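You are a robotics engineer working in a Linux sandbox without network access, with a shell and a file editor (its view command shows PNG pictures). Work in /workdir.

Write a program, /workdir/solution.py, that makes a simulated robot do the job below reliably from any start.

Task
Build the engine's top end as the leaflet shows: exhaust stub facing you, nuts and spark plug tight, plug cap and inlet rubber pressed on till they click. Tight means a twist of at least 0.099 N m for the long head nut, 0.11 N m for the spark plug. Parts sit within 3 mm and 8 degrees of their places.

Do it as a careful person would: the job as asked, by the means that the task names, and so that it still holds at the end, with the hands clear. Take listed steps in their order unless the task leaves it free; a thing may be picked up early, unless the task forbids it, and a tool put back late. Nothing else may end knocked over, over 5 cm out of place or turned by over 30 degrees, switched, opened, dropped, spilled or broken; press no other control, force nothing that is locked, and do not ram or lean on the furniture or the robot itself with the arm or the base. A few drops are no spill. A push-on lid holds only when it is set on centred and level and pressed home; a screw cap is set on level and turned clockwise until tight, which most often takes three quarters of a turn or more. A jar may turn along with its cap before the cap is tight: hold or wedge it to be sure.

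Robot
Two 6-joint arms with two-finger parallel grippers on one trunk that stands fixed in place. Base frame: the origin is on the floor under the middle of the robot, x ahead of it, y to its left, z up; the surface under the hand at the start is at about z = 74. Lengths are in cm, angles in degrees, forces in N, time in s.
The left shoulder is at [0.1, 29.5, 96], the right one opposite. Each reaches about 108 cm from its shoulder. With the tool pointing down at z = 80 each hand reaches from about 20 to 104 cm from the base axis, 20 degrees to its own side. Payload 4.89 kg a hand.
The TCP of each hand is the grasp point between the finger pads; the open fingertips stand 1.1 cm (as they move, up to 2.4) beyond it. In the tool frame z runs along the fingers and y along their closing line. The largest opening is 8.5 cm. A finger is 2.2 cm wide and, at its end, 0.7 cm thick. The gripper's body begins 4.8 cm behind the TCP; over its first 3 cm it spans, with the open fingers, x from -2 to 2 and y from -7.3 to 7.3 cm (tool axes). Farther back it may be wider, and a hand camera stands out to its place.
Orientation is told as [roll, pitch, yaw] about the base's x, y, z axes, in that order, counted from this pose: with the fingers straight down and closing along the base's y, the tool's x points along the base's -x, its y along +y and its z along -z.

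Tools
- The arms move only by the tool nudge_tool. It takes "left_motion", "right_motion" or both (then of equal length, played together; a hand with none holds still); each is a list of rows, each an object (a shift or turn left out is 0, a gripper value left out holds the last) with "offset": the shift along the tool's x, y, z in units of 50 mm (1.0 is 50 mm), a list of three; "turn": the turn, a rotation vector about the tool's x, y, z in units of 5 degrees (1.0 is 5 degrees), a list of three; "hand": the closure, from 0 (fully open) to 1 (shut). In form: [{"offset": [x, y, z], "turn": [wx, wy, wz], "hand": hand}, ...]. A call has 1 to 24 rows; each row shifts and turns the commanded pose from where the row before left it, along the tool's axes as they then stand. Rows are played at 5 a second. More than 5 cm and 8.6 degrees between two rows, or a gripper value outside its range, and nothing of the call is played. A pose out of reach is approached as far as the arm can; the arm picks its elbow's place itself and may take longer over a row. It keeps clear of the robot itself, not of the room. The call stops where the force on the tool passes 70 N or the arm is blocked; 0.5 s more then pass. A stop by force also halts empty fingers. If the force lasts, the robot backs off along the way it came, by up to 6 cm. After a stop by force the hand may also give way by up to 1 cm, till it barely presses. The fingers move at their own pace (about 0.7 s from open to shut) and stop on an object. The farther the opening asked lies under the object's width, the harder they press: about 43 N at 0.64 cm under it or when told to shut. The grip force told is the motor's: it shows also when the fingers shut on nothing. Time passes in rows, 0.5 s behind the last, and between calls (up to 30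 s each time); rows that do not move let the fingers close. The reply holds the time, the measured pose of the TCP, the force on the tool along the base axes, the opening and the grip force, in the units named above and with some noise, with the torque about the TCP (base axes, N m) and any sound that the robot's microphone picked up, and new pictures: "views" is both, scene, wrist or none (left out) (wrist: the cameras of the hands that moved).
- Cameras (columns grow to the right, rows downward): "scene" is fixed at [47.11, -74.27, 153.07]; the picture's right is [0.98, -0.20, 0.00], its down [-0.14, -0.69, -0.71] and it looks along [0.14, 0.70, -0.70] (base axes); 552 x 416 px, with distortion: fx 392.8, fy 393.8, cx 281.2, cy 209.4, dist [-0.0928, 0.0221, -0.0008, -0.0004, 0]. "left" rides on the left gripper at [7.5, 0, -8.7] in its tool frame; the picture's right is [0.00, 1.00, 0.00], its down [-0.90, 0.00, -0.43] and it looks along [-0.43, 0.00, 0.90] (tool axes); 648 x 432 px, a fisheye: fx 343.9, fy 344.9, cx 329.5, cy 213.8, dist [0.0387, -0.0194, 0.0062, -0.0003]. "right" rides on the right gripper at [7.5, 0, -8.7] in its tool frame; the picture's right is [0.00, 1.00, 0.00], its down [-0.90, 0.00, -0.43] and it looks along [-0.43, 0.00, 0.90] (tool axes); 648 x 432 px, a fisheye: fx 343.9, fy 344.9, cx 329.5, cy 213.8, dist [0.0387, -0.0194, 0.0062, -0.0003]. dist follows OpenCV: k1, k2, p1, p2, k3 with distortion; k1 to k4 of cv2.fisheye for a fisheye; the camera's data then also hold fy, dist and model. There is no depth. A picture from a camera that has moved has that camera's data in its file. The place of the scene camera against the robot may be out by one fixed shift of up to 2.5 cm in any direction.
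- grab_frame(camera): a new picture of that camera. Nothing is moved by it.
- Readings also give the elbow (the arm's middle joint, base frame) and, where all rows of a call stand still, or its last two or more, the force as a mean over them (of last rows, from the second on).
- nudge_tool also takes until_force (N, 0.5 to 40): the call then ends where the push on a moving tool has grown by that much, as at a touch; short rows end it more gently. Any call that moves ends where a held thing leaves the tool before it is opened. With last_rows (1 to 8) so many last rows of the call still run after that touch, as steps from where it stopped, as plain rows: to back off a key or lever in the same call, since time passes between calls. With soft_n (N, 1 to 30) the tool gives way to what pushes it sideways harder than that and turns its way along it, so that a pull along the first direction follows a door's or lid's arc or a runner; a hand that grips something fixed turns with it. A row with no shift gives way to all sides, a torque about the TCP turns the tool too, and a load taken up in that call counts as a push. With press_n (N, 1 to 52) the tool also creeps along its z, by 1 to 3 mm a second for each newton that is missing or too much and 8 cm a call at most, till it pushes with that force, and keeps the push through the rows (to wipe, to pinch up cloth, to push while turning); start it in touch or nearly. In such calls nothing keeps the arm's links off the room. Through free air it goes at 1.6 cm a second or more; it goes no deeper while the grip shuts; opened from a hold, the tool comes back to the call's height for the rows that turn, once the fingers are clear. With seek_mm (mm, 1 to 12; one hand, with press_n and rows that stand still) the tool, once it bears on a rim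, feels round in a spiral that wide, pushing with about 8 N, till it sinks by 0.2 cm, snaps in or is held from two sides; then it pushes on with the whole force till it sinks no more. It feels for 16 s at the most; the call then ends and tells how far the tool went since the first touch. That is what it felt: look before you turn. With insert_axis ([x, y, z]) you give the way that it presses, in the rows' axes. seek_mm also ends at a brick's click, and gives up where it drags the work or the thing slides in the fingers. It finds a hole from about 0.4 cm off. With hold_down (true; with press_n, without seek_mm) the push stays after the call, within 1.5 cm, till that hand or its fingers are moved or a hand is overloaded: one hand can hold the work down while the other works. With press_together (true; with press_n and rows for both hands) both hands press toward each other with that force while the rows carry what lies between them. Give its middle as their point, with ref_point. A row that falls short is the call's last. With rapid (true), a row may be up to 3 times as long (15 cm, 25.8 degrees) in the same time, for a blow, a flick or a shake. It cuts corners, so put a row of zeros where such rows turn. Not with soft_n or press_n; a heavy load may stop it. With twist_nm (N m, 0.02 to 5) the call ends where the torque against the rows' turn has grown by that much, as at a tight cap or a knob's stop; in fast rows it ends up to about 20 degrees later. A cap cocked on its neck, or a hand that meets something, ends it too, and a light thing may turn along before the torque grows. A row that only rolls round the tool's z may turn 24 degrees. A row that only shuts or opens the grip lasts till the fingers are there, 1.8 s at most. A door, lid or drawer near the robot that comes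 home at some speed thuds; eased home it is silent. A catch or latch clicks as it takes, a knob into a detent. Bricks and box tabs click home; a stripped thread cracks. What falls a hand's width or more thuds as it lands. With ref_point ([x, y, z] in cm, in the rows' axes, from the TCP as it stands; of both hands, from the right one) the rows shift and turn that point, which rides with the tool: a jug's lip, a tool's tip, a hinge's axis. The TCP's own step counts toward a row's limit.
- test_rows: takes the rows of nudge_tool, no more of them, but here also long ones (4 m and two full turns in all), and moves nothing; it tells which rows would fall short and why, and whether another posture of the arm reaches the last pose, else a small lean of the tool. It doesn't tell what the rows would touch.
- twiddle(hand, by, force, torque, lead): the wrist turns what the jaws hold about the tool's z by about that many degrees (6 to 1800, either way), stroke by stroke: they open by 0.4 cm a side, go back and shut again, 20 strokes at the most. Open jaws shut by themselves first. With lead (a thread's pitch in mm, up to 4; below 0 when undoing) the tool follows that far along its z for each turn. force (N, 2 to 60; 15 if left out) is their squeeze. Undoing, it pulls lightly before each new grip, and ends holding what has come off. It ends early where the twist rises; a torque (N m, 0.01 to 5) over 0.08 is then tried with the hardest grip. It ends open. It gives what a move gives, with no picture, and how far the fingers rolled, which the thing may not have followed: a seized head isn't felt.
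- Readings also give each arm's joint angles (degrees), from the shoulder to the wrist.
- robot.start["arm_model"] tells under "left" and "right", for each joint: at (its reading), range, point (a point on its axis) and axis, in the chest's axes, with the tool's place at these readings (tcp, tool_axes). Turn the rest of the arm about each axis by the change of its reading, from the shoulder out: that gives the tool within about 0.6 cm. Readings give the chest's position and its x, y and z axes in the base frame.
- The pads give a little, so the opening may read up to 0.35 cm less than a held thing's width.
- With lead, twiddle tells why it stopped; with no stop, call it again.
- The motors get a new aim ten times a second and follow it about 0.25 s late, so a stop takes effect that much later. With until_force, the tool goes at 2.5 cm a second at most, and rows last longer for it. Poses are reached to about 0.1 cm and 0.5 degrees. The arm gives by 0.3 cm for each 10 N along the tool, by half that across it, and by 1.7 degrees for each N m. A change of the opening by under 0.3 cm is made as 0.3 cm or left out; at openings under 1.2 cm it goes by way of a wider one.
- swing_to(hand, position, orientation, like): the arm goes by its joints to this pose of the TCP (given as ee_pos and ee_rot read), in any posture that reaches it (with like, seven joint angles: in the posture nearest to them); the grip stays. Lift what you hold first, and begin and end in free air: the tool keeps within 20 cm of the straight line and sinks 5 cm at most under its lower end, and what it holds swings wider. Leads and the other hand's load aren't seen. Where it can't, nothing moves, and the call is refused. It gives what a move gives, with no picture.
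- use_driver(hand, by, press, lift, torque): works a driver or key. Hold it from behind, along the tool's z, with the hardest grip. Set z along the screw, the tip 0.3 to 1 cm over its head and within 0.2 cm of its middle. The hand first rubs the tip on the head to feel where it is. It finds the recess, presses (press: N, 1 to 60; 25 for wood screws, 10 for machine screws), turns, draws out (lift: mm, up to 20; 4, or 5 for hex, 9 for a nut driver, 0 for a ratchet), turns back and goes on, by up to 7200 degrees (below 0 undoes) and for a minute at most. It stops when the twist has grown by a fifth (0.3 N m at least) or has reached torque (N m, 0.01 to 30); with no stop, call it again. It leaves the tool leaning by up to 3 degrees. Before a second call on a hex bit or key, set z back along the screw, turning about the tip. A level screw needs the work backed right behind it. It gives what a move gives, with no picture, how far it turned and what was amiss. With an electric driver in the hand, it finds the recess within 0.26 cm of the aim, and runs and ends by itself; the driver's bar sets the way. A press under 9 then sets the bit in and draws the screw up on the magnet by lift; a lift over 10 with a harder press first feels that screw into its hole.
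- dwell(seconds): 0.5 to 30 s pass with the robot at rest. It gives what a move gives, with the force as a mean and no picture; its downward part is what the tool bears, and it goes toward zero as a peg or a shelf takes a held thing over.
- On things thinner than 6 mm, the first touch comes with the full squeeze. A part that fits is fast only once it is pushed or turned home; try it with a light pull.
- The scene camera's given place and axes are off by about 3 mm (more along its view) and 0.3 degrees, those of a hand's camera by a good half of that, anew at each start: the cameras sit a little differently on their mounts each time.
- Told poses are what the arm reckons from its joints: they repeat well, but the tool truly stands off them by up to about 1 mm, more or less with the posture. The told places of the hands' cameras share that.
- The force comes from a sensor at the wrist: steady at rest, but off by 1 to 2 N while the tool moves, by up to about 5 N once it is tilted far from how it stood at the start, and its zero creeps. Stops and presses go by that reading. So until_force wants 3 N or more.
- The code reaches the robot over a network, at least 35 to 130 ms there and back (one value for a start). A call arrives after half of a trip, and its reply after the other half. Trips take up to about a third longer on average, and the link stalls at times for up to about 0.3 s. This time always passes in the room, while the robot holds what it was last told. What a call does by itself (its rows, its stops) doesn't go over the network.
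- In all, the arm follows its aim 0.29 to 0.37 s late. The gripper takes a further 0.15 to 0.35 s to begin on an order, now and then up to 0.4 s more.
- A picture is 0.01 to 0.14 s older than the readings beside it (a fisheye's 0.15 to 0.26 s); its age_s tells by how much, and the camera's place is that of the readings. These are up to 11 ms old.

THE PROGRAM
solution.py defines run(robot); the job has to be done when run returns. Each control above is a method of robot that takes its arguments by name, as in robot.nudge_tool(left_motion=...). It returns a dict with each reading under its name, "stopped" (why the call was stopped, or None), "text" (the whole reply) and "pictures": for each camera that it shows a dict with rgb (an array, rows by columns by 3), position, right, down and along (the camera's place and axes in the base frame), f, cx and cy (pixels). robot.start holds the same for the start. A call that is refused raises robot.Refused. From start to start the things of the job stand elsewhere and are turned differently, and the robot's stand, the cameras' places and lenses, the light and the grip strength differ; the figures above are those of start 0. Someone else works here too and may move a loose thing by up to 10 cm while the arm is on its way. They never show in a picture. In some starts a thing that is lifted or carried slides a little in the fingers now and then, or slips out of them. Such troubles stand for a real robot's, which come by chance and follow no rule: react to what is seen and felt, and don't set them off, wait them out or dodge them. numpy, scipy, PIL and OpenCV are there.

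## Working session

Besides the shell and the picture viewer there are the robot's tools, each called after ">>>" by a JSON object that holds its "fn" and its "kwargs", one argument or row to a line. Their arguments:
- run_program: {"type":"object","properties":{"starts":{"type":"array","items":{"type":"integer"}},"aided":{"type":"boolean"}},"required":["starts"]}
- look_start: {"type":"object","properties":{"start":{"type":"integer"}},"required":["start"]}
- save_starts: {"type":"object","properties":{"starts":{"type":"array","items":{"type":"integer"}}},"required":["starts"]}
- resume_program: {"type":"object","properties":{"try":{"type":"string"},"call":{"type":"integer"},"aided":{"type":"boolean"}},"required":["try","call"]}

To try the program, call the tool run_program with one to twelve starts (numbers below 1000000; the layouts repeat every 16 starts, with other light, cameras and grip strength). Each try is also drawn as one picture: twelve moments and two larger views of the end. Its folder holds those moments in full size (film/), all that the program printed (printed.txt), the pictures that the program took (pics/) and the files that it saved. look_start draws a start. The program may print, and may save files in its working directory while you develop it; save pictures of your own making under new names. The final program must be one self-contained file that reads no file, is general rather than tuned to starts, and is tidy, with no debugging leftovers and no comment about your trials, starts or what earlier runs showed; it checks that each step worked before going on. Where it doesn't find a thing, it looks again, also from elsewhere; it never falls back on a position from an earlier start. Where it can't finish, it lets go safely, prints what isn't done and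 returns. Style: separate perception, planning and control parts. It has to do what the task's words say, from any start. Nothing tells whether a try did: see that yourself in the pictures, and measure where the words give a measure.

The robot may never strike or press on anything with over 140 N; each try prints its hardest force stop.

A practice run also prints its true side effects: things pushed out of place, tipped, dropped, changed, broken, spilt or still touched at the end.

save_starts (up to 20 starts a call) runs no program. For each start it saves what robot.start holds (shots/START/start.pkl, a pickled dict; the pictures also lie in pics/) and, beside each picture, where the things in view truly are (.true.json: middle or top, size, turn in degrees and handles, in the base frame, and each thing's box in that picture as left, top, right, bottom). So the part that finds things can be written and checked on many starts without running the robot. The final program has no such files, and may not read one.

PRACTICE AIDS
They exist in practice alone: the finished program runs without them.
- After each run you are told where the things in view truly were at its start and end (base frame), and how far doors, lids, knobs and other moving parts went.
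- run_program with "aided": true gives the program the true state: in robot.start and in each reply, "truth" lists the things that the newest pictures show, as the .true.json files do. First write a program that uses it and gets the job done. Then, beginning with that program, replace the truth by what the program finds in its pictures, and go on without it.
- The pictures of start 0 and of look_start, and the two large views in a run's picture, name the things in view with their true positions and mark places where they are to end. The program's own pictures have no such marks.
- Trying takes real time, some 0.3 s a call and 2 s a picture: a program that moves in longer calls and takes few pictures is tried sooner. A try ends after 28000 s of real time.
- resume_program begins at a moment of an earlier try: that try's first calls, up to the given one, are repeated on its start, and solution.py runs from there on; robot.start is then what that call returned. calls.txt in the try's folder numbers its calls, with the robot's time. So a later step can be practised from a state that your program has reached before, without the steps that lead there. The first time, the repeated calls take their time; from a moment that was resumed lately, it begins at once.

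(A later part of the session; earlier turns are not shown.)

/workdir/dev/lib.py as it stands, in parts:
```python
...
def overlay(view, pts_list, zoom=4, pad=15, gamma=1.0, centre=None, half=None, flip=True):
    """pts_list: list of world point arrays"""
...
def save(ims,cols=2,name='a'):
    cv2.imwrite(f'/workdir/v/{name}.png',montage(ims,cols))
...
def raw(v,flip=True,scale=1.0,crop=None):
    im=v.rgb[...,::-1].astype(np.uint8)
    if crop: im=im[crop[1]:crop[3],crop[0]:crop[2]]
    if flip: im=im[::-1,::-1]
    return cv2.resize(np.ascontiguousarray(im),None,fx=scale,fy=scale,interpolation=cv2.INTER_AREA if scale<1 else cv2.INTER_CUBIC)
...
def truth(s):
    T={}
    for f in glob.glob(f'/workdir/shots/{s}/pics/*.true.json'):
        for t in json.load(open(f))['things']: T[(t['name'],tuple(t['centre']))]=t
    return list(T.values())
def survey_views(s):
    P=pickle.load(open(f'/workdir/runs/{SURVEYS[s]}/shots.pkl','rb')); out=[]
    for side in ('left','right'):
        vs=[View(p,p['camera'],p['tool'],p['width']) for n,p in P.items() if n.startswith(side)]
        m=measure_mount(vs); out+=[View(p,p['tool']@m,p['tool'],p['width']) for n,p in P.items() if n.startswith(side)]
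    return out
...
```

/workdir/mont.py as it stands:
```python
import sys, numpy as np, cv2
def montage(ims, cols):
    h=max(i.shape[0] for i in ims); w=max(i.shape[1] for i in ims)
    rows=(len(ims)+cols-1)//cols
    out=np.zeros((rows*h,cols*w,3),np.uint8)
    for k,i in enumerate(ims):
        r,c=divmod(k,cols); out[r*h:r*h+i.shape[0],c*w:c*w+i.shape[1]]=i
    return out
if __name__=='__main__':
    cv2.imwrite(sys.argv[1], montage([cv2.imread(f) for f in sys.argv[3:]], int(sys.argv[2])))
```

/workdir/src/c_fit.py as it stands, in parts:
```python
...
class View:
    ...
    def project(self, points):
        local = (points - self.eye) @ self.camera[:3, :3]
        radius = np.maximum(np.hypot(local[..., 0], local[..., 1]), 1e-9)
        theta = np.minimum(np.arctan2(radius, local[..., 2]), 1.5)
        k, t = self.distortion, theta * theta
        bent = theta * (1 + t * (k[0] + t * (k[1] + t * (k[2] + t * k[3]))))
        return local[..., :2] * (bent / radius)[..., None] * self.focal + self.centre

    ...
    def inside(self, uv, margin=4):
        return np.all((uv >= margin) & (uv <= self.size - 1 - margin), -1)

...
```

```bash
cd /workdir && cat dev/t_plan.py dev/mkresume.py dev/x11.py dev/trace.py dev/lib.py dev/ed.py dev/show.py build.py bak.sh
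```

```text
import time
exec(open('/workdir/dev/lib.py').read())
KINDS={k.name:k for k in STOCK}
class FakeRobot:
    class Refused(Exception): pass
    def __init__(self,s): self.start=pickle.load(open(f'/workdir/shots/{s}/start.pkl','rb'))
def job_for(s):
    j=Job(FakeRobot(s))
    th,j.world.outline=pickle.load(open(f'/workdir/dev/world{s}.pkl','rb')); j.world.things=[Thing(KINDS[n],p) for n,p in th]
    return j
if __name__=='__main__':
  for s in map(int,sys.argv[1:]):
    j=job_for(s); w=j.world; out=[]; T0=time.time()
    for place in LEAFLET_STEPS:
        c=w.loose(place.kind)
        if not c: out.append(place.kind.name[:4]+':none'); continue
        t=c[0]; t0=time.time(); arm,grips,direct=j.plan(t,place)
        txt=f"{place.kind.name[:6]}:{arm.side[0]}"+('%.1f/%d'%(grips[0].cost,angle_between(grips[0].tool[:3,2],-Z)) if grips else 'NOGRIP')+('' if direct else ' INDIRECT')
        w.things.remove(t); f=Thing(place.kind,w.engine@shift(*place.spot,place.seat),fitted=True); w.things.append(f)
        try:
            if place.kind is DOWEL: a,o=j.fastener.best_arm(lambda arm: clear_grips(j.crew.planners(arm,[f]),seated_grips(f),arm.joints)); txt+=f'+{a.side[0]}%.1f'%o[0].cost
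            if place.kind in (RUBBER,CAP): a,o=j.fastener.best_arm(lambda arm: pushes_for(j.crew.planners(arm,[f]),f,arm.joints)); txt+=f'+{a.side[0]}%.1f'%o[0].cost
            if place.kind in THREADS:
                a,o=j.fastener.best_arm(lambda arm: strokes_for(j.crew.planners(arm,[f]),f.pose,THREADS[place.kind],arm.joints)); txt+=f'+{a.side[0]}%.1f/%d/%d'%(o[0].cost,angle_between(o[0].grip[:3,2],-Z),o[0].sweep)
        except Setback: txt+='+FAIL'
        out.append(txt)
    print(s,'%.0fs'%(time.time()-T0),' '.join(out),flush=True)
"""mkresume.py RUN VIEW script.py : builds solution.py that goes on from that view's grab_frame call"""
exec(open('/workdir/dev/lib.py').read())
import os, base64, subprocess
run, n, script = sys.argv[1], int(sys.argv[2]), sys.argv[3]
folder = glob.glob(f'/workdir/runs/{run}*')[0]; s = int(folder.split('start')[1])
V = runviews(run); total = len(V); V = {k: v for k, v in V.items() if k <= n}
grabs = [l.split()[0] for l in open(folder + '/calls.txt') if 'grab_frame' in l][-total:]
st = pickle.load(open(f'/workdir/shots/{s}/start.pkl', 'rb'))
v = V[n]
mounts = {w.side: (inverse(w.tool) @ w.camera).tolist() for w in V.values()}
first = runviews([r for r in sorted(os.listdir('/workdir/runs')) if r.endswith('start%d' % s) and os.path.exists('/workdir/runs/%s/views.pkl' % r)][0], set(range(1, 60)))
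mounts = {**{w.side: (inverse(w.tool) @ w.camera).tolist() for w in list(first.values())[10:]}, **mounts}
middle = v.world.engine[:3, 3]
outline = Mosaic(list(first.values())[:10], *(middle[:2] + Scout.AREA), 74.0).table_outline(74.0); print('outline', outline.round(0).tolist())
state = dict(outline=outline, start={k: st[k] for k in ('arm_model', 'chest position', 'chest axes')}, mounts=mounts, side=v.side,
             things=[(t.kind.name, t.pose.tolist(), t.fitted) for t in v.world.things], load=v.load and (v.load[0].name, v.load[1].tolist()))
open('/workdir/dev/_state.py', 'w').write('\nSTATE = %r\n' % json.loads(json.dumps(state, default=lambda a: np.asarray(a).tolist())) + '''
def resumed(robot):
    robot.start.update(STATE['start']); job = _S['job'] = Job(robot); kinds = {k.name: k for k in STOCK}
    job.world.things = [Thing(kinds[k], np.array(p), 0.5, 0.8, f) for k, p, f in STATE['things']]
    for arm in job.crew.arms: arm.mount = np.array(STATE['mounts'][arm.side])
    job.scout.surveys = 1; job.world.outline = np.array(STATE['outline'], np.float32)
    for t in job.world.things:
        if t.fitted: job.steps.pop(0)
    return job, job.crew.arms[STATE['side'] == 'right']
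def truth(name):
    return [t for t in _S['truth'] if name in t['name']]
_call2 = Link.call
def call2(self, name, **kw):
    r = _call2(self, name, **kw)
    if r.get('truth'): _S['truth'] = r['truth']['things'] if isinstance(r['truth'], dict) else r['truth']
    return r
Link.call = call2
''')
subprocess.run(['python3', '/workdir/build.py', '/workdir/dev/trace.py', '/workdir/dev/_state.py', script])
print('resume', folder.split('/')[-1], 'call', grabs[n - 1])
def run(robot):
    job, arm = resumed(robot)
    w = job.world; H = job.handler; kind = COPPER
    def true():
        return [t for t in truth('copper')][0]
    def attempt(tag, lean, roll, lift, squeeze, press, play=0.7):
        arm.set_width(4); arm.look(); t = true()
        part = upright((t['centre'][0], t['centre'][1], 74), t['turn'] if 'turn' in t else -86)
        thing = Thing(kind, part); v = arm.look(); part = fit_again(thing, v, w).pose
        opts = [pinch(part @ turn(Z, yaw) @ shift(0, side * 3.03, 0.1) @ turn(X, roll * side), lean, 0.1, 1.94) for yaw in range(0, 360, 90) for side in (-1, 1)]
        tool = min(opts, key=lambda o: gap(o, arm.tool)[1] + gap(o, arm.tool)[0])
        arm.slide(moved(tool, 3 * Z)); arm.set_width(1.94 + play); arm.settle(moved(tool, 0.6 * Z))
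        arm.slide(moved(tool, -0.4 * Z), step=0.05, until_force=3); z = arm.tool[2, 3]
        if lift: arm.slide(moved(arm.aim, lift * Z))
        r = arm.play([{'hand': arm.closure(squeeze)}, {}, {}], **({'press_n': press} if press else {}))
        a = (arm.width, float(arm.reading('grasp_force')), arm.force, arm.tool[2, 3] - z, r['stopped'])
        arm.slide(moved(arm.tool, 2 * Z), step=0.3); arm.look()
        print(tag, 'touch %.2f' % z, a, '->', arm.width, true()['centre'], true().get('tilt'))
        if true()['centre'][2] > 74.5:
            arm.set_width(0); arm.look(); print('   hard', arm.width, true()['centre'], true().get('tilt'), fit_held(kind, arm.look(), inverse(tool) @ part).pose[:3, 3] - (inverse(tool) @ part)[:3, 3])
            arm.slide(moved(arm.aim, -1.7 * Z), step=0.3)
        arm.set_width(3.4); arm.slide(moved(arm.aim, 5 * Z))
    attempt('gentle', 0, 0, 0.04, 1.8, 0)
    attempt('gentle+press', 0, 0, 0, 1.8, 5)
    attempt('lean', 25, 0, 0.04, 1.8, 0)
    attempt('lean+press', 25, 0, 0, 1.8, 5)
    attempt('hard', 0, 0, 0.04, 1.3, 0)


# ---- dev tracing (never part of the final program)
import pickle, time as _time, traceback
np.set_printoptions(precision=2, suppress=True, linewidth=200)
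_LOG = open('log.txt', 'w'); _S = {'n': 0, 'views': 0, 'link': None, 'job': None}
def log(*a):
    t = _S['link'].readings.get('time', 0) if _S['link'] else 0
    print('%4d %6.1f' % (_S['n'], t), *a, file=_LOG, flush=True)
def _short(r):
    t = r['text']
    keep = [l for l in t.split('\n') if not any(l.startswith(k) for k in ('left_', 'right_', 'left joints', 'right joints', 'chest', 'time', 'stops'))]
    return ' | '.join(keep).replace("the force on the tool changed by as much as was asked; the commanded pose now lies on the row's line, as far along as the tool got", 'TOUCH')[:260]
_call = Link.call
def call(self, name, **kw):
    _S['link'] = self; r = _call(self, name, **kw); _S['n'] += 1
    side = 'left' if 'left_motion' in kw else 'right' if 'right_motion' in kw else None
    txt = _short(r) if name != 'grab_frame' else ''
    if side and (len(kw) > 1 or txt or any('hand' in row for row in kw[side + '_motion'])):
        log('   .', side[0], len(kw[side + '_motion']), {k: v for k, v in kw.items() if k not in (side + '_motion', 'insert_axis')} or '', np.array(r[side + '_ee_pos']), 'w', r[side + '_width'], 'g', r[side + '_grasp_force'], 'F', np.array(r[side + '_contact_force']), 'Tz', r[side + '_wrist_torque'][2], txt)
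    elif 'heard' in txt: log('   .', name, txt)
    if name == 'grab_frame': _S['pic'] = r['pictures'][kw['camera']]
    return r
Link.call = call
_look = Arm.look
def look(self):
    v = _look(self); _S['views'] += 1; v.n = _S['views']; p = _S['pic']
    d = dict(jpg=cv2.imencode('.png', np.asarray(p['rgb'], np.uint8))[1], f=p['f'], fy=p['fy'], cx=p['cx'], cy=p['cy'], dist=p['dist'], camera=v.camera, tool=v.tool, width=v.width, side=self.side)
    if _S['job']: d['world'] = [(t.kind.name, t.pose, t.fitted) for t in _S['job'].world.things]
    if self.load: d['load'] = self.load.kind.name, self.load.hold
    with open('views.pkl', 'ab') as f: pickle.dump(d, f)
    return v
Arm.look = look
def _pose(p): return '%s z%s y%.0f' % (p[:3, 3], p[:3, 2], heading(p[:3, 0]))
def _wrap(owner, name, after=None, before=None):
    f = owner[name] if isinstance(owner, dict) else getattr(owner, name)
    def g(*a, **k):
        if before: log(before(*a, **k))
        r = f(*a, **k)
        if after: log(after(r, *a, **k))
        return r
    if isinstance(owner, dict): owner[name] = g
    else: setattr(owner, name, g)
_G = globals()
_wrap(_G, 'detect', lambda r, kind, m, *a: 'detect %s v%s: ' % (kind.name, [v.n for v in m.views][-2:]) + '; '.join('%s c%.2f s%.2f%s' % (t.middle, t.contrast, t.support, ' z%.2f' % t.pose[2, 2] if kind.radius else '') for t in r))
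_wrap(_G, 'fit_again', lambda r, t, v, w: 'again v%d s%.2f/%.2f d%s' % (v.n, r.support, t.support, r.pose[:3, 3] - t.pose[:3, 3]))
_wrap(_G, 'fit_held', lambda r, k, v, h: 'held v%d s%.2f n%d d%s a%.1f' % (v.n, r.support, r.count, r.pose[:3, 3] - h[:3, 3], angle_between(r.pose[:3, 2], h[:3, 2])))
_wrap(_G, 'fit_engine', lambda r, vs, w, *a: 'engine v%d s%.2f n%d d%s y%.2f' % (vs[-1].n, r.support, r.count, r.pose[:3, 3] - w.engine[:3, 3], heading(r.pose[:3, 0])))
_wrap(_G, 'fit_on_engine', lambda r, p, f, vs, w: 'ON v%d %s s%.2f n%d off%s lean%.1f' % (vs[-1].n, p.kind.name, r.support, r.count, r.pose[:3, 3] - (*p.spot, p.seat), angle_between(r.pose[:3, 2], Z)))
_wrap(Job, 'plan', lambda r, j, t, p, *a: 'plan %s %s' % (r[0].side, ('cost %.2f lean %.0f open %.1f direct %s' % (r[1][0].cost, angle_between(r[1][0].tool[:3, 2], -Z), r[1][0].opening, r[2])) if r[1] else 'NONE'))
_wrap(Job, 'install', before=lambda j, p: '==== %s %s' % (p.kind.name, p.spot))
_wrap(Handler, 'aim_at', lambda r, h, arm, p: 'aimed lean %.0f err %s' % (angle_between(arm.tool[:3, 2], -Z), (inverse(r[1]) @ arm.tool @ arm.load.hold)[:3, 3] - (*p.spot, p.entry + .3)))
_wrap(Handler, 'lower', lambda r, h, arm, p, e: 'lowered %s' % ((inverse(e) @ arm.tool @ arm.load.hold)[:3, 3] - (*p.spot, 0)))
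_wrap(Handler, 'put_down', lambda r, *a: 'put down ' + _pose(r.pose))
_wrap(Spanner, 'twist', lambda r, s: 'twist %.3f w%.2f' % (r, s.arm.width))
_wrap(Spanner, 'tighten', lambda r, s: 'tightened %s' % r)
for _n in ('press_on_top', 'seat_dowel', 'screw'): _wrap(Fastener, _n, lambda r, *a, n=_n: 'done %s %s' % (n, r), lambda *a, n=_n: '-- ' + n)
_follow = Arm.follow
def follow(self, route, target, width=None):
    try: _follow(self, route, target, width)
    except Setback: log('   route', np.array(route).round(0).tolist(), 'target', _pose(target), 'at', _pose(self.tool), self.joints); raise
Arm.follow = follow
_init = Setback.__init__
def _setback(self, *a): _init(self, *a); log('SETBACK', *a)
Setback.__init__ = _setback
def run(robot):
    t0 = _time.time(); job = _S['job'] = Job(robot)
    try: job.run()
    except Exception: log(traceback.format_exc()); print(traceback.format_exc()[-700:])
    print('calls', _S['n'], 'views', _S['views'], 'real %.0f cpu %.0f' % (_time.time() - t0, _time.process_time()))
import glob, pickle, sys
sys.path.insert(0,'/workdir')
for _f in sorted(glob.glob('/workdir/src/*.py')):
    exec(compile(open(_f).read(), _f, 'exec'))
from mont import montage
np.set_printoptions(precision=3,suppress=True,linewidth=170)
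def told_axes(p): 
    u,_,vt=np.linalg.svd(np.array([p['right'],p['down'],p['along']]).T); return u@vt
def mkview(p, tcp, w, mount=None):
    R=told_axes(p)@CAMERA_MOUNT[:3,:3].T
    tool=pose(tcp,R)
    return View(p, tool@(CAMERA_MOUNT if mount is None else mount), tool, w)
def startview(s,c,mount=None):
    d=pickle.load(open(f'/workdir/shots/{s}/start.pkl','rb'))
    return mkview(d['pictures'][c], d[c+'_ee_pos'], d[c+'_width'], mount)
def overlay(view, pts_list, zoom=4, pad=15, gamma=1.0, centre=None, half=None, flip=True):
    """pts_list: list of world point arrays"""
    uvs=[view.project(p) for p in pts_list]
    allp=np.vstack(uvs) if uvs else None
    if centre is None:
        lo=np.maximum(allp.min(0)-pad,0).astype(int); hi=np.minimum(allp.max(0)+pad,view.size).astype(int)
    else:
        c=view.project(np.array(centre,float)) if len(centre)==3 else np.array(centre)
        lo=np.maximum(c-half,0).astype(int); hi=np.minimum(c+half,view.size).astype(int)
    if (hi-lo).min()<2: return np.zeros((10,10,3),np.uint8)
    im=((view.rgb[lo[1]:hi[1],lo[0]:hi[0],::-1]/255)**gamma*255).astype(np.uint8)
    im=cv2.resize(im,None,fx=zoom,fy=zoom,interpolation=cv2.INTER_CUBIC)
    for uv,col in zip(uvs,itertools.cycle([(0,0,255),(0,255,0),(255,0,255),(255,255,0),(0,255,255)])):
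        for q in uv:
            q=((q-lo+0.5)*zoom-0.5)
            if np.abs(q).max()<5000: cv2.circle(im,(int(round(q[0]*4)),int(round(q[1]*4))),4,col,-1,cv2.LINE_AA,2)
    return np.ascontiguousarray(im[::-1,::-1]) if flip else im
def drawfit(f, place, zoom=4, **kw):
    out=[]
    for v in f.views:
        p=f.edges(v,place)[0]
        if len(p): out.append(overlay(v,[apply(v.tool@place if f.riding else place,p)],zoom,**kw))
    return out
def save(ims,cols=2,name='a'):
    cv2.imwrite(f'/workdir/v/{name}.png',montage(ims,cols))
def calib(p,tcp):
    v=mkview(p,tcp,8.53); f=EdgeFitter(open_pad_edges(),[v],riding=True,hand=False)
    g=np.array([[x,y,z] for x in np.arange(-.5,.51,.05) for y in np.arange(-.5,.51,.05) for z in (-.4,-.2,0,.2,.4)])
    r=f.refine(f.search([np.eye(4)],g,1.0)[0][1],[.3,.3,.3,.15,.15,.15],reaches=(3,2,2,1.5),about=CAMERA_MOUNT[:3,3])
    return inverse(r.pose)@CAMERA_MOUNT
def loadviews(path):
    P=pickle.load(open(path,'rb')); M={}
    for n,p in P.items():
        if p['side'] not in M and p['w']>8.4: M[p['side']]=calib(p,p['tcp'])
    return {n:mkview(p,p['tcp'],p['w'],M[p['side']]) for n,p in P.items()}
def tri(obs,flip=True):
    A=np.zeros((3,3));b=np.zeros(3)
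    for v,uv in obs:
        r=v.rays(np.array([647-uv[0],431-uv[1]] if flip else uv,float));M=np.eye(3)-np.outer(r,r);A+=M;b+=M@v.eye
    return np.linalg.solve(A,b)
def ortho(v,frame,half,res=0.02,grid=1.0,gamma=1.0):
    """frame x -> up in image, y -> left"""
    g=np.arange(half,-half,-res); G=np.stack(np.meshgrid(g,g,indexing='ij'),-1); G=np.dstack([G,np.zeros(G.shape[:2])])
    uv=v.project(apply(frame,G)).astype(np.float32)
    im=cv2.remap(v.rgb,uv,None,cv2.INTER_CUBIC)[...,::-1]; im=np.ascontiguousarray(((np.clip(im,0,255)/255)**gamma*255).astype(np.uint8))
    if grid:
        for a in np.arange(-int(half),half,grid):
            for b in np.arange(-int(half),half,grid):
                cv2.circle(im,(int(round((half-b)/res)),int(round((half-a)/res))),2 if (a==0 or b==0) else 1,(0,0,255),-1)
    return im
def fitdims(make,q,views,place,freedom,steps=6,fixed=(),reach=(3,3,2,2,1.5,1.5),**kw):
    q=dict(q); names=[k for k in q if k not in fixed]
    for it in range(steps):
        sh=make(**q); f=EdgeFitter(sh,views,**kw); r=f.refine(place,freedom,reaches=(reach[it],)*2); place=r.pose
        from scipy.spatial import cKDTree
        alts=[]
        for k in names:
            s2=make(**{**q,k:q[k]+1e-4})
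            if len(s2.points)!=len(sh.points): s2=make(**{**q,k:q[k]-1e-4}); alts.append((sh.points-s2.points)/1e-4)
            else: alts.append((s2.points-sh.points)/1e-4)
        tree=cKDTree(sh.points); A=[];D=[];W=[]
        fr=np.maximum(freedom,1e-4)*np.r_[1,1,1,np.radians([1,1,1])]
        for v in views:
            p,n,t=f.edges(v,place)
            if not len(p): continue
            idx=tree.query(p)[1]; w=apply(place,p); uv=v.project(w); d,st=f.match(v,uv,n,t,reach[it])
            S=np.stack([np.sum((v.project(w+1e-3*e)-uv)*n,1)*1e3 for e in (X,Y,Z)],1)
            A.append(np.c_[np.stack([np.sum(S*(a[idx]@place[:3,:3].T),1) for a in alts],1),S,np.cross(w-place[:3,3],S)]);D.append(d);W.append(st**2/(st**2+36))
        A=np.vstack(A);D=np.concatenate(D);W=np.concatenate(W);x=np.zeros(A.shape[1]);pr=np.diag(np.r_[np.full(len(names),4.0),fr**-2.0])
        for _ in range(5):
            w=W/(1+((D-A@x)/(0.4*reach[it]))**2)**2; H=(A.T*w)@A+pr; x=np.linalg.solve(H,(A.T*w)@D)
        for k,dx in zip(names,x): q[k]+=dx
        x=x[len(names):]; place=pose(place[:3,3]+x[:3],Rotation.from_rotvec(x[3:]).as_matrix()@place[:3,:3])
    sd=np.sqrt(np.diag(np.linalg.inv(H)))
    print(' '.join(f'{k}={q[k]:.3f}({s:.2f})' for k,s in zip(names,sd)),'| at',place[:3,3],'yaw %.2f'%heading(place[:3,0]),'z',place[:3,2],'support %.2f'%r.support)
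    return q,place,EdgeFitter(make(**q),views,**kw)
def loadshots(run):
    P=pickle.load(open(f'/workdir/runs/{run}/shots.pkl','rb'))
    return {n:View(p,p['camera'],p['tool'],p['width']) for n,p in P.items()}
def raw(v,flip=True,scale=1.0,crop=None):
    im=v.rgb[...,::-1].astype(np.uint8)
    if crop: im=im[crop[1]:crop[3],crop[0]:crop[2]]
    if flip: im=im[::-1,::-1]
    return cv2.resize(np.ascontiguousarray(im),None,fx=scale,fy=scale,interpolation=cv2.INTER_AREA if scale<1 else cv2.INTER_CUBIC)
import json
SURVEYS={int(p.split('start')[1]):p.split('/')[-1] for p in sorted(glob.glob('/workdir/runs/01[67]_start*'))}
def truth(s):
    T={}
    for f in glob.glob(f'/workdir/shots/{s}/pics/*.true.json'):
        for t in json.load(open(f))['things']: T[(t['name'],tuple(t['centre']))]=t
    return list(T.values())
def survey_views(s):
    P=pickle.load(open(f'/workdir/runs/{SURVEYS[s]}/shots.pkl','rb')); out=[]
    for side in ('left','right'):
        vs=[View(p,p['camera'],p['tool'],p['width']) for n,p in P.items() if n.startswith(side)]
        m=measure_mount(vs); out+=[View(p,p['tool']@m,p['tool'],p['width']) for n,p in P.items() if n.startswith(side)]
    return out
NAMES={'green base gasket':GREEN,'copper head gasket':COPPER,'cylinder barrel':BARREL,'cylinder head':HEAD,'dowel sleeve':DOWEL,'head washer':WASHER,'long head nut':NUT,'spark plug':PLUG,'red plug cap':CAP,'inlet rubber':RUBBER,'gasket rest':RACK,'leaflet':LEAFLET}
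_SV={}
def cached_survey(s):
    if not _SV: _SV.update(pickle.load(open('/workdir/dev/surveys.pkl','rb')))
    return [View(*a) for a in _SV[s][0]], _SV[s][1]
KINDS={k.name:k for k in STOCK}
def runviews(run, want=None):
    """views of a traced run, numbered from 1"""
    out={}; n=0
    with open(glob.glob(f'/workdir/runs/{run}*')[0]+'/views.pkl','rb') as f:
        while True:
            try: d=pickle.load(f)
            except (EOFError,pickle.UnpicklingError): break
            n+=1
            if want is not None and n not in want:
                if n>max(want): break
                continue
            v=View(dict(d,rgb=cv2.imdecode(d['jpg'],1)),d['camera'],d['tool'],d['width']); v.n=n; v.side=d['side']
            v.world=World(74.0); v.world.things=[Thing(KINDS[k],p,fitted=f_) for k,p,f_ in d.get('world',[])]
            v.load=(KINDS[d['load'][0]],d['load'][1]) if 'load' in d else None
            out[n]=v
    return out
def sub(path, old, new, count=1):
    path='/workdir/src/'+path if '/' not in path else path
    s=open(path).read()
    assert old in s, (path, old[:80])
    open(path,'w').write(s.replace(old,new,count))
def between(path, start, end, new):
    path='/workdir/src/'+path if '/' not in path else path
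    s=open(path).read(); a=s.index(start); b=s.index(end,a+1) if end else len(s)
    open(path,'w').write(s[:a]+new+s[b:])
exec(open('/workdir/dev/lib.py').read())
ns=list(map(int,sys.argv[2].split(','))); V=runviews(sys.argv[1],set(ns)); sc=float(sys.argv[3]) if len(sys.argv)>3 else 0.75
crop=tuple(map(int,sys.argv[4].split(','))) if len(sys.argv)>4 else None
ims=[]
for n in ns:
    im=raw(V[n],scale=sc,crop=crop); cv2.putText(im,str(n),(4,16),0,0.55,(0,0,255),2); ims.append(im)
save(ims,min(len(ims),max(1,1500//ims[0].shape[1])))
import sys, glob
parts=sorted(glob.glob('/workdir/src/*.py'))+sys.argv[1:]
open('/workdir/solution.py','w').write(''.join(open(p).read() for p in parts))
#!/bin/bash
mkdir -p /workdir/bak && tar czf /workdir/bak/src_$(date +%d%H%M)_$1.tgz -C /workdir src NOTES.md dev/trace.py dev/lib.py
```

```bash
cd /workdir && python3 build.py && (OMP_NUM_THREADS=1 timeout 560 python3 dev/t_plan.py 1 3 5 6 8 10 12 > /tmp/tp1.txt 2>&1 & OMP_NUM_THREADS=1 timeout 560 python3 dev/t_plan.py 14 16 18 20 23 25 27 > /tmp/tp2.txt 2>&1; wait); cat /tmp/tp1.txt /tmp/tp2.txt | cut -c1-220 | head -120
```

```text
1 44s inlet :r0.2/18+r0.1 dowel:l1.0/23+l0.8 dowel:r1.1/24+r1.0 green :l1.1/0 barrel:l0.2/0 copper:l1.2/0 head:l0.2/9 washer:r1.0/14 washer:r1.2/14 washer:l1.8/25 washer:r1.0/0 head n:r0.2/30+l0.1/0/120 head n:r1.9/29+r1
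3 50s inlet :l0.2/20+r0.1 dowel:r1.1/24+l0.8 dowel:r1.1/24+r0.9 green :l1.1/0 barrel:l0.1/0 copper:l1.1/0 head:l0.1/0 washer:r1.1/13 washer:r1.7/14 washer:r1.7/14 washer:r1.1/0 head n:r0.3/29+l0.1/0/120 head n:l0.5/30+l0
5 32s inlet :r0.3/15+r0.4 dowel:l1.0/31+l0.8 dowel:r1.3/24+r1.3 green :l1.4/0 barrel:l0.3/9 copper:l1.3/0 head:l0.3/19 washer:r1.3/13 washer:r2.0/26 washer:r2.4/26 washer:r1.1/14 head n:r0.2/29+l0.3/0/120 head n:r1.8/24 
6 65s inlet :r0.1/0+r0.0 dowel:r1.1/11+l0.8 dowel:r0.8/30+r0.9 green :l1.2/0 barrel:l0.1/0 copper:l1.2/0 head:l0.1/0 washer:r0.9/0 washer:r0.9/0 washer:r0.8/0 washer:r0.9/0 head n:r0.2/29+l0.0/0/120 head n:l0.2/30+l0.1/0
8 55s inlet :r0.1/0+r0.1 dowel:r1.1/23+l0.8 dowel:r1.1/24+r0.9 green :l1.1/0 barrel:l0.1/0 copper:l1.1/0 head:l0.1/0 washer:r0.9/0 washer:r0.9/0 washer:r1.0/13 washer:r0.9/0 head n:r0.2/29+l0.0/0/120 head n:r1.5/20+l0.2/
10 56s inlet :r0.1/0+r0.1 dowel:l0.9/19+l0.8 dowel:r1.1/23+r0.9 green :l1.1/0 barrel:l0.1/0 copper:l1.1/0 head:l0.1/0 washer:r1.0/0 washer:r1.0/0 washer:r1.1/13 washer:r0.9/0 head n:r0.2/29+l0.0/0/120 head n:r1.2/10+l0.1
12 52s inlet :r0.1/0+r0.1 dowel:r1.0/24+l0.8 dowel:r1.0/24+r0.9 green :l1.1/0 barrel:l0.1/0 copper:l1.1/0 head:l0.1/0 washer:r1.0/14 washer:r1.0/14 washer:r1.0/14 washer:r1.0/0 head n:r0.2/30+l0.0/0/120 head n:l0.2/29+l0
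14 63s inlet :r0.1/0+r0.0 dowel:l1.0/24+l0.8 dowel:r1.0/24+r0.8 green :l1.1/0 barrel:l0.1/0 copper:l1.1/0 head:l0.1/0 washer:r1.1/0 washer:r1.0/13 washer:r1.0/14 washer:r1.0/14 head n:r0.2/30+l0.0/0/120 head n:l0.2/30+r0
16 73s inlet :r0.1/0+l0.1 dowel:r1.2/28+l0.8 dowel:r1.0/24+r0.9 green :l1.2/0 barrel:l0.1/0 copper:l1.1/0 head:l0.1/0 washer:r1.1/14 washer:r1.1/14 washer:r1.2/13 washer:r1.1/14 head n:r0.2/29+l0.0/0/120 head n:l0.2/29+l
18 45s inlet :r0.2/30+r0.1 dowel:r1.1/24+l0.8 dowel:r0.8/29+r0.9 green :l1.2/0 barrel:l0.1/0 copper:l1.2/0 head:l0.1/0 washer:r1.0/0 washer:r1.1/14 washer:r1.1/14 washer:r1.0/0 head n:r0.3/29+l0.1/0/120 head n:r0.4/30+l0
20 63s inlet :r0.2/15+r0.1 dowel:l1.7/36 INDIRECT+l0.8 dowel:r0.8/30+r0.9 green :l1.0/0 barrel:l0.1/0 copper:l1.1/0 head:l0.1/0 washer:r1.0/0 washer:r1.0/0 washer:r1.0/13 washer:r1.3/0 head n:r0.2/29+l0.0/0/120 head n:l0
23 49s inlet :r0.2/22+r0.1 dowel:l1.1/51+l0.8 dowel:r1.1/23+r0.9 green :l1.1/0 barrel:l0.1/0 copper:l1.2/0 head:l0.1/0 washer:r1.1/14 washer:r1.2/14 washer:r1.1/13 washer:r1.1/13 head n:r0.2/30+l0.0/0/120 head n:l0.6/28+
25 56s inlet :r0.1/0+r0.1 dowel:r1.1/24+l0.8 dowel:r1.0/23+r0.9 green :l1.0/0 barrel:l0.1/0 copper:l1.1/0 head:l0.1/0 washer:r0.9/0 washer:r1.1/0 washer:r1.1/14 washer:r0.9/0 head n:r1.5/30+l0.0/0/120 head n:l0.2/29+l0.2
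27 55s inlet :r0.1/0+r0.1 dowel:r1.1/24+l0.8 dowel:r1.1/24+r0.9 green :l1.0/0 barrel:l0.1/0 copper:l1.0/0 head:l0.1/0 washer:l0.9/0 washer:r1.0/0 washer:r1.1/14 washer:r1.0/0 head n:r2.0/36 INDIRECT+l0.0/0/120 head n:r0.
```

```bash
cd /workdir && cat /tmp/tp1.txt /tmp/tp2.txt | sed 's/.*washer:[a-z0-9./]* head n/ head n/' | cut -c1-260; cat /tmp/tp1.txt /tmp/tp2.txt | grep -o '^[0-9]*\|[a-z ]*:[^ ]*NOGRIP\|FAIL\|[a-z]*:[^ ]* INDIRECT' | tr '\n' ' '
```

```text
 head n:r0.2/30+l0.1/0/120 head n:r1.9/29+r1.0/21/120 head n:r0.3/29+l0.5/0/120 head n:lNOGRIP INDIRECT+l0.1/0/120 spark :l0.2/29+l0.6/0/120 plug c:r0.3/13+l1.0
 head n:r0.3/29+l0.1/0/120 head n:l0.5/30+l0.2/0/120 head n:r0.3/30+l0.1/0/120 head n:r0.4/30+l0.1/0/120 spark :r0.2/30+l0.5/0/120 plug c:r0.3/30+l0.4
 head n:r0.2/29+l0.3/0/120 head n:r1.8/24 INDIRECT+r1.7/29/90 head n:r0.3/30+l1.4/29/120 head n:r2.5/23 INDIRECT+r0.9/21/120 spark :r0.2/29+l1.7/29/120 plug c:r0.5/19+l1.6
 head n:r0.2/29+l0.0/0/120 head n:l0.2/30+l0.1/0/120 head n:r0.7/13+l0.0/0/120 head n:l0.3/30+l0.0/0/120 spark :r0.6/20+l0.5/0/120 plug c:r0.3/30+l0.1
 head n:r0.2/29+l0.0/0/120 head n:r1.5/20+l0.2/0/120 head n:r0.3/29+l0.1/0/120 head n:r0.4/30+l0.1/0/120 spark :r0.2/29+l0.5/0/120 plug c:l0.3/29+l0.4
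 head n:r0.2/29+l0.0/0/120 head n:r1.2/10+l0.1/0/120 head n:r0.3/29+l0.1/0/120 head n:l0.3/29+l0.1/0/120 spark :r0.2/30+l0.5/0/120 plug c:r0.3/29+l0.4
 head n:r0.2/30+l0.0/0/120 head n:l0.2/29+l0.1/0/120 head n:r0.3/30+l0.1/0/120 head n:r0.4/29+l0.1/0/120 spark :r0.2/29+l0.5/0/120 plug c:r1.4/23+l0.4
 head n:r0.2/30+l0.0/0/120 head n:l0.2/30+r0.1/0/120 head n:r1.8/36 INDIRECT+l0.0/0/120 head n:r0.4/30+l0.0/0/120 spark :r1.6/32+l0.4/0/120 plug c:r0.5/19+r0.1
 head n:r0.2/29+l0.0/0/120 head n:l0.2/29+l0.1/0/120 head n:r0.3/29+l0.1/0/120 head n:r0.7/39+l0.0/0/120 spark :l1.5/24 INDIRECT+l0.5/0/120 plug c:r0.3/30+l0.1
 head n:r0.3/29+l0.1/0/120 head n:r0.4/30+l0.2/0/120 head n:l1.1/17+l0.1/0/120 head n:r0.4/29+l0.1/0/120 spark :l1.0/23+l0.5/0/120 plug c:r0.9/32+l0.4
 head n:r0.2/29+l0.0/0/120 head n:l0.2/29+l0.2/0/120 head n:r0.3/29+l0.1/0/120 head n:r0.4/29+l0.1/0/120 spark :r0.2/30+l0.5/0/120 plug c:r0.6/39+l0.4
 head n:r0.2/30+l0.0/0/120 head n:l0.6/28+l0.2/0/120 head n:r0.7/30+l0.1/0/120 head n:r1.0/10+l0.1/0/120 spark :r0.7/20+l0.5/0/120 plug c:r0.7/29+l0.4
 head n:r1.5/30+l0.0/0/120 head n:l0.2/29+l0.2/0/120 head n:r0.5/30+l0.1/0/120 head n:r0.4/29+l0.1/0/120 spark :r1.8/9 INDIRECT+l0.5/0/120 plug c:r0.6/30+l0.4
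 head n:r2.0/36 INDIRECT+l0.0/0/120 head n:r0.4/30+l0.2/0/120 head n:r2.5/39+l0.1/0/120 head n:r4.6/48 INDIRECT+l0.1/0/120 spark :l1.8/15+l0.5/0/120 plug c:r0.5/20+l0.4
1  head n:lNOGRIP 3 5 n:r1.8/24 INDIRECT n:r2.5/23 INDIRECT 6 8 10 12 14 n:r1.8/36 INDIRECT 16 :l1.5/24 INDIRECT 18 20 dowel:l1.7/36 INDIRECT 23 25 :r1.8/9 INDIRECT 27 n:r2.0/36 INDIRECT n:r4.6/48 INDIRECT 
```

```bash
cd /workdir && cat dev/t_cover.py dev/t_block2.py | head -80; tail -c 1500 runs/021_start32/printed.txt
```

```text
src=open('/workdir/dev/t_plan.py').read(); exec(src[:src.index("if __name__")])
def built(s,head=True):
    j=job_for(s); w=j.world
    if head:
        w.things=[t for t in w.things if t.kind not in (BARREL,HEAD,GREEN,COPPER,RUBBER,DOWEL,WASHER)]
        w.things+=[Thing(BARREL,w.engine@shift(z=14),fitted=True),Thing(HEAD,w.engine@shift(z=21),fitted=True),Thing(RUBBER,w.engine@shift(*SPIGOT,12),fitted=True)]
        w.things+=[Thing(NUT,w.engine@shift(*st,22.4),fitted=True) for st in STUDS[:3]]
    return j
if __name__=='__main__':
  place=[p for p in LEAFLET_STEPS if p.kind is NUT][3]
  for s,xy in ((27,(82.3,-3.6)),(1,(86.2,3.9)),(5,(78.4,-1.9))):
    for head in (0,1):
        j=built(s,head); t=min(j.world.loose(NUT),key=lambda t:flat_distance(t.middle,xy)); t0=time.time()
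        arm,grips,direct=j.plan(t,place)
        print(s,head,arm.side,len(grips),direct,[(round(g.cost,2),g.span,g.tool[:3,2].round(2)) for g in grips[:2]],'%.0fs'%(time.time()-t0))
src=open('/workdir/dev/t_block.py').read(); exec(src[:src.index("for s,xy in")])
j=job_for(1); w=j.world
print(w.engine[:3,3],[ (t.kind.name,t.pose[:3,3].round(1)) for t in w.things if flat_distance(t.middle,(86,4))<22])
w.things+=[Thing(BARREL,w.engine@shift(z=14),fitted=True),Thing(HEAD,w.engine@shift(z=21),fitted=True)]
t=min(w.loose(NUT),key=lambda t:flat_distance(t.middle,(86.2,3.9))); print(t.middle,t.pose[:3,2])
for arm in j.crew.arms:
    pl=j.crew.planners(arm,[t])((1.4,2.2),False)
    for yaw in (0,180):
      for lean in (0,8,16,24,32,40):
        tool=pinch(upright(t.middle+(0.8,0,0),yaw),lean*(1 if yaw else -1),0.5,1.4)
        print(arm.side,yaw,lean,tool[:3,2].round(2),tool[:3,0].round(1),blockers(pl,way_out(tool,-tool[:3,2])),arm.kinematics.solve(tool)[0].round(0))
print(arm.kinematics.spheres.round(1), arm.kinematics.low, arm.kinematics.high)
The top end is built.
calls 736 views 124 real 2772 cpu 307
```

```bash
cd /workdir && cat dev/t_block.py; OMP_NUM_THREADS=1 python3 dev/t_block2.py 2>&1 | cut -c1-260 | head -40; ls runs/017_start1/ runs/017_start1/pics | head -40
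```

```text
src=open('/workdir/dev/t_plan.py').read(); exec(src[:src.index("if __name__")])
def blockers(pl,tools):
    q=pl.kinematics.solve(tools); 
    if np.isnan(q).any(): return -9,'reach'
    c,r=pl.kinematics.body(q,pl.hand); best=(9,'')
    d=c[...,2]-r-pl.obstacles.table; i=np.unravel_index(d.argmin(),d.shape); best=(d[i],'table s%d'%i[1])
    for sh,p in pl.obstacles.things:
        d=sh.distance(apply(inverse(p),c),r+4)-r; i=np.unravel_index(d.argmin(),d.shape)
        if d[i]<best[0]:
            n=[k.name for k in STOCK if k.shape is sh][0]; k=i[1]-len(pl.kinematics.spheres)
            best=(d[i],'%s w%d %s'%(n,i[0],pl.hand[k].round(1) if k>=0 else 'arm%d'%i[1]))
    return best
for s,xy in ((27,(82.3,-3.6)),(1,(86.2,3.9)),(5,(78.4,-1.9))):
  for built in (0,1):
    j=job_for(s); w=j.world
    if built: w.things+=[Thing(BARREL,w.engine@shift(z=14),fitted=True),Thing(HEAD,w.engine@shift(z=21),fitted=True)]
    t=min(w.loose(NUT),key=lambda t:flat_distance(t.middle,xy))
    G=list(moving_grips(t,float(w.floor(t.middle)))); res=[]
    for arm in j.crew.arms:
        P=j.crew.planners(arm,[t])
        for g in G:
            pl=P((g.width,g.span+.8),False)
            for b in (Z,-g.tool[:3,2]):
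                d,why=blockers(pl,way_out(g.tool,b)); res.append((round(float(d),2),arm.side,g.span,g.tool[:3,1].round(2).tolist(),g.tool[:3,2].round(2).tolist(),why))
    res.sort(key=lambda r:-r[0]); print(s,built)
    for r in list({str(r[1:]):r for r in res}.values())[:5]: print('   ',*r)
[79.467  2.95  74.   ] [('crankcase', array([79.5,  2.9, 74. ])), ('leaflet', array([101.1,  -8.7,  74. ])), ('green gasket', array([87.1, 20.4, 75.7])), ('plug cap', array([ 84.3, -13.9,  75. ])), ('head nut', array([84.8,  4. , 74.7]))]
[86.176  3.863 74.655] [ 0.992 -0.127 -0.   ]
left 0 0 [ 0.  0. -1.] [-1.  0.  0.] (np.float64(-4.957728529059583), 'barrel w5 [ 7.9  0.  -9.7  2.4]') [ 17.  71.  31. 103.  90.  17.]
left 0 8 [ 0.14  0.   -0.99] [-1.   0.  -0.1] (np.float64(-4.5499063932374035), 'barrel w5 [ 7.9  0.  -9.7  2.4]') [ 17.  66.  46. 119.  92.  17.]
left 0 16 [ 0.28  0.   -0.96] [-1.   0.  -0.3] (np.float64(-5.901677602758184), 'barrel w2 [  0.    0.  -14.5   4.2]') [ 18.  63.  55. 133.  95.  17.]
left 0 24 [ 0.41  0.   -0.91] [-0.9  0.  -0.4] (np.float64(-6.8787889427624975), 'barrel w2 [  0.    0.  -14.5   4.2]') [ 19.  61.  62. 146.  98.  17.]
left 0 32 [ 0.53  0.   -0.85] [-0.8  0.  -0.5] (np.float64(-7.177860820012967), 'barrel w3 [  0.    0.  -14.5   4.2]') [ 20.  61.  68. 159. 100.  17.]
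left 0 40 [ 0.64  0.   -0.77] [-0.8  0.  -0.6] (np.float64(-5.886094930931945), 'crankcase w0 [  0.    0.  -11.2   4. ]') [ 20.  62.  71. 172. 103.  16.]
left 180 0 [ 0.  0. -1.] [ 1. -0.  0.] (np.float64(-3.1909876857606063), 'barrel w5 [ -3.9   0.  -10.    2. ]') [  17.   71.   31.  103.   90. -163.]
left 180 8 [ 0.14 -0.   -0.99] [ 1.  -0.   0.1] (np.float64(-4.815819292005623), 'barrel w5 [ -3.9   0.  -10.    2. ]') [  17.   66.   46.  119.   92. -163.]
left 180 16 [ 0.28 -0.   -0.96] [ 1.  -0.   0.3] (np.float64(-5.901679036875123), 'barrel w2 [  0.    0.  -14.5   4.2]') [  18.   63.   55.  133.   95. -163.]
left 180 24 [ 0.41 -0.   -0.91] [ 0.9 -0.   0.4] (np.float64(-6.878787173208522), 'barrel w2 [  0.    0.  -14.5   4.2]') [  19.   61.   62.  146.   98. -163.]
left 180 32 [ 0.53 -0.   -0.85] [ 0.8 -0.   0.5] (np.float64(-7.17785908886087), 'barrel w3 [  0.    0.  -14.5   4.2]') [  20.   61.   68.  159.  100. -163.]
left 180 40 [ 0.64 -0.   -0.77] [ 0.8 -0.   0.6] (np.float64(-5.88609677410504), 'crankcase w0 [  0.    0.  -11.2   4. ]') [  20.   62.   71.  172.  103. -164.]
right 0 0 [ 0.  0. -1.] [-1.  0.  0.] (-9, 'reach') [nan nan nan nan nan nan]
right 0 8 [ 0.14  0.   -0.99] [-1.   0.  -0.1] (np.float64(-4.547894596081829), 'barrel w5 [ 7.9  0.  -9.7  2.4]') [ 22.  74.  29. 110.  93.  22.]
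right 0 16 [ 0.28  0.   -0.96] [-1.   0.  -0.3] (np.float64(-5.903698818856029), 'barrel w0 [  0.    0.  -14.5   4.2]') [ 23.  69.  42. 126.  96.  22.]
right 0 24 [ 0.41  0.   -0.91] [-0.9  0.  -0.4] (np.float64(-6.8769433976805345), 'barrel w2 [  0.    0.  -14.5   4.2]') [ 24.  67.  50. 139.  99.  22.]
right 0 32 [ 0.53  0.   -0.85] [-0.8  0.  -0.5] (np.float64(-7.176300780943777), 'barrel w3 [  0.    0.  -14.5   4.2]') [ 25.  66.  57. 152. 103.  21.]
right 0 40 [ 0.64  0.   -0.77] [-0.8  0.  -0.6] (np.float64(-5.8875137782770945), 'crankcase w0 [  0.    0.  -11.2   4. ]') [ 26.  66.  61. 164. 106.  20.]
right 180 0 [ 0.  0. -1.] [ 1. -0.  0.] (-9, 'reach') [nan nan nan nan nan nan]
right 180 8 [ 0.14 -0.   -0.99] [ 1.  -0.   0.1] (np.float64(-4.818403102304751), 'barrel w5 [ -3.9   0.  -10.    2. ]') [  22.   74.   29.  110.   93. -158.]
right 180 16 [ 0.28 -0.   -0.96] [ 1.  -0.   0.3] (np.float64(-5.903700072763357), 'barrel w0 [  0.    0.  -14.5   4.2]') [  23.   69.   42.  126.   96. -158.]
right 180 24 [ 0.41 -0.   -0.91] [ 0.9 -0.   0.4] (np.float64(-6.87694199507952), 'barrel w2 [  0.    0.  -14.5   4.2]') [  24.   67.   50.  139.   99. -158.]
right 180 32 [ 0.53 -0.   -0.85] [ 0.8 -0.   0.5] (np.float64(-7.176299632194429), 'barrel w3 [  0.    0.  -14.5   4.2]') [  25.   66.   57.  152.  103. -159.]
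right 180 40 [ 0.64 -0.   -0.77] [ 0.8 -0.   0.6] (np.float64(-5.887514710125329), 'crankcase w0 [  0.    0.  -11.2   4. ]') [  26.   66.   61.  164.  106. -160.]
[[  1.    2.8 -28.  117.1   7. ]
 [  1.    1.4 -27.8 127.6   7. ]
 [  1.    0.1 -27.7 138.2   7. ]
 [  2.    0.6 -41.5 138.2   5.5]
 [  2.    6.2 -41.3 138.7   5.5]
 [  2.   11.8 -41.1 139.1   5.5]
 [  2.   17.3 -40.9 139.6   5.5]
 [  2.   22.9 -40.6 140.1   5.5]
 [  2.   28.5 -40.4 140.5   5.5]
 [  2.   34.1 -40.2 141.    5.5]
 [  2.   39.6 -40.  141.5   5.5]
 [  3.   39.5 -35.6 141.5   4.6]
 [  3.   39.3 -31.1 141.5   4.6]
 [  3.   37.  -27.4 141.5   4.6]
runs/017_start1/:
calls.txt
film
film.png
pics
printed.txt
shots.pkl
solution.py

runs/017_start1/pics:
000_left.json
000_left.png
000_right.json
000_right.png
000_scene.json
000_scene.png
002_left.json
002_left.png
004_right.json
004_right.png
008_left.json
008_left.png
012_left.json
012_left.png
015_left.json
015_left.png
019_left.json
019_left.png
023_right.json
023_right.png
027_right.json
027_right.png
030_right.json
030_right.png
034_right.json
034_right.png
```

```bash
cd /workdir && cat > /tmp/a.py <<'E'
exec(open('/workdir/dev/lib.py').read())
vs=survey_views(1)
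ims=[raw(v,scale=0.75) for v in vs if v.inside(v.project(np.array([[86.2,3.9,74.6]])))[0]]
print(len(ims)); save(ims[:4],2)
E
OMP_NUM_THREADS=1 python3 /tmp/a.py
```

```text
9
```

View /workdir/v/a.png

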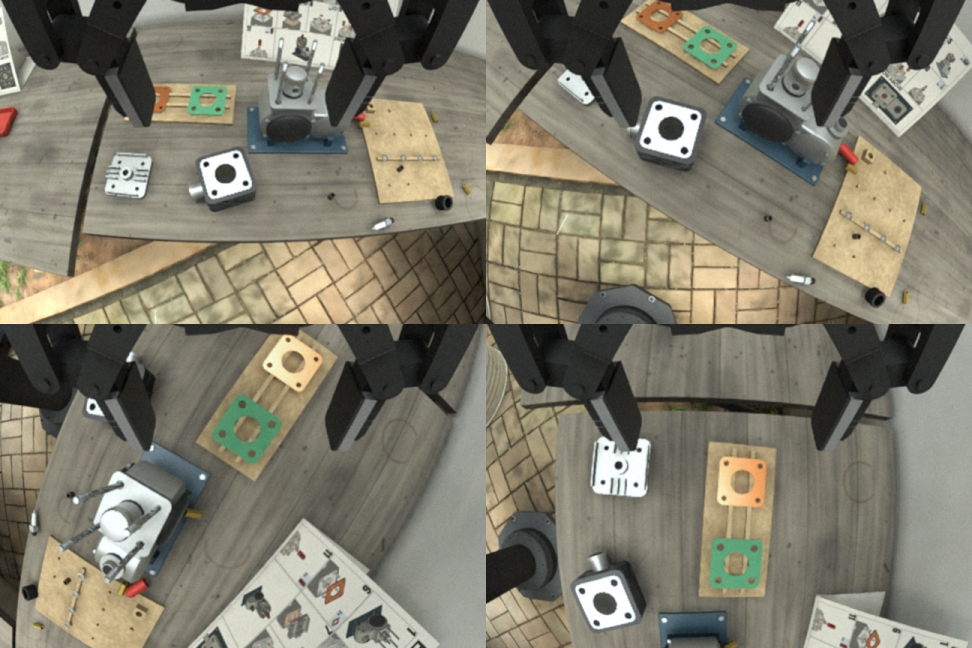

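```bash
cd /workdir && cat > /tmp/a.py <<'E'
exec(open('/workdir/dev/lib.py').read())
for s in (1,17,33,49):
    print(s,[ (t['centre'],t.get('size'),t.get('turn'),t.get('tilt')) for t in truth(s) if 'nut' in t['name']])
print(json.dumps([t for t in truth(1) if 'nut' in t['name']][0]))
E
OMP_NUM_THREADS=1 python3 /tmp/a.py; grep -n "nut" runs/017_start1/printed.txt | head; cat > /tmp/b.py <<'E'
exec(open('/workdir/dev/lib.py').read())
vs=survey_views(1)
p=np.array([86.2,3.9,74.6])
ims=[overlay(v,[],8,centre=p,half=28) for v in vs if v.inside(v.project(p[None]))[0]]
save(ims[:9],3)
E
OMP_NUM_THREADS=1 python3 /tmp/b.py
```

```text
1 [([62.9, -47.8, 74.6], [1.3, 1.5, 2.8], None, 90), ([80.8, -17.7, 75.5], [1.3, 1.5, 2.8], None, 90), ([85.3, -44.4, 74.6], [1.3, 1.5, 2.8], None, 90)]
17 [([62.9, -47.8, 74.6], [1.3, 1.5, 2.8], None, 90), ([80.8, -17.7, 75.5], [1.3, 1.5, 2.8], None, 90), ([85.3, -44.4, 74.6], [1.3, 1.5, 2.8], None, 90)]
33 [([62.9, -47.8, 74.6], [1.3, 1.5, 2.8], None, 90), ([80.8, -17.7, 75.5], [1.3, 1.5, 2.8], None, 90), ([85.3, -44.4, 74.6], [1.3, 1.5, 2.8], None, 90)]
49 [([62.9, -47.8, 74.6], [1.3, 1.5, 2.8], None, 90), ([80.8, -17.7, 75.5], [1.3, 1.5, 2.8], None, 90), ([85.3, -44.4, 74.6], [1.3, 1.5, 2.8], None, 90)]
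{"name": "long head nut", "centre": [62.9, -47.8, 74.6], "size": [1.3, 1.5, 2.8], "yaw": -65.0, "tilt": 90, "foot_top_z": [74.0, 75.3], "box": [19, 171, 32, 188]}
```

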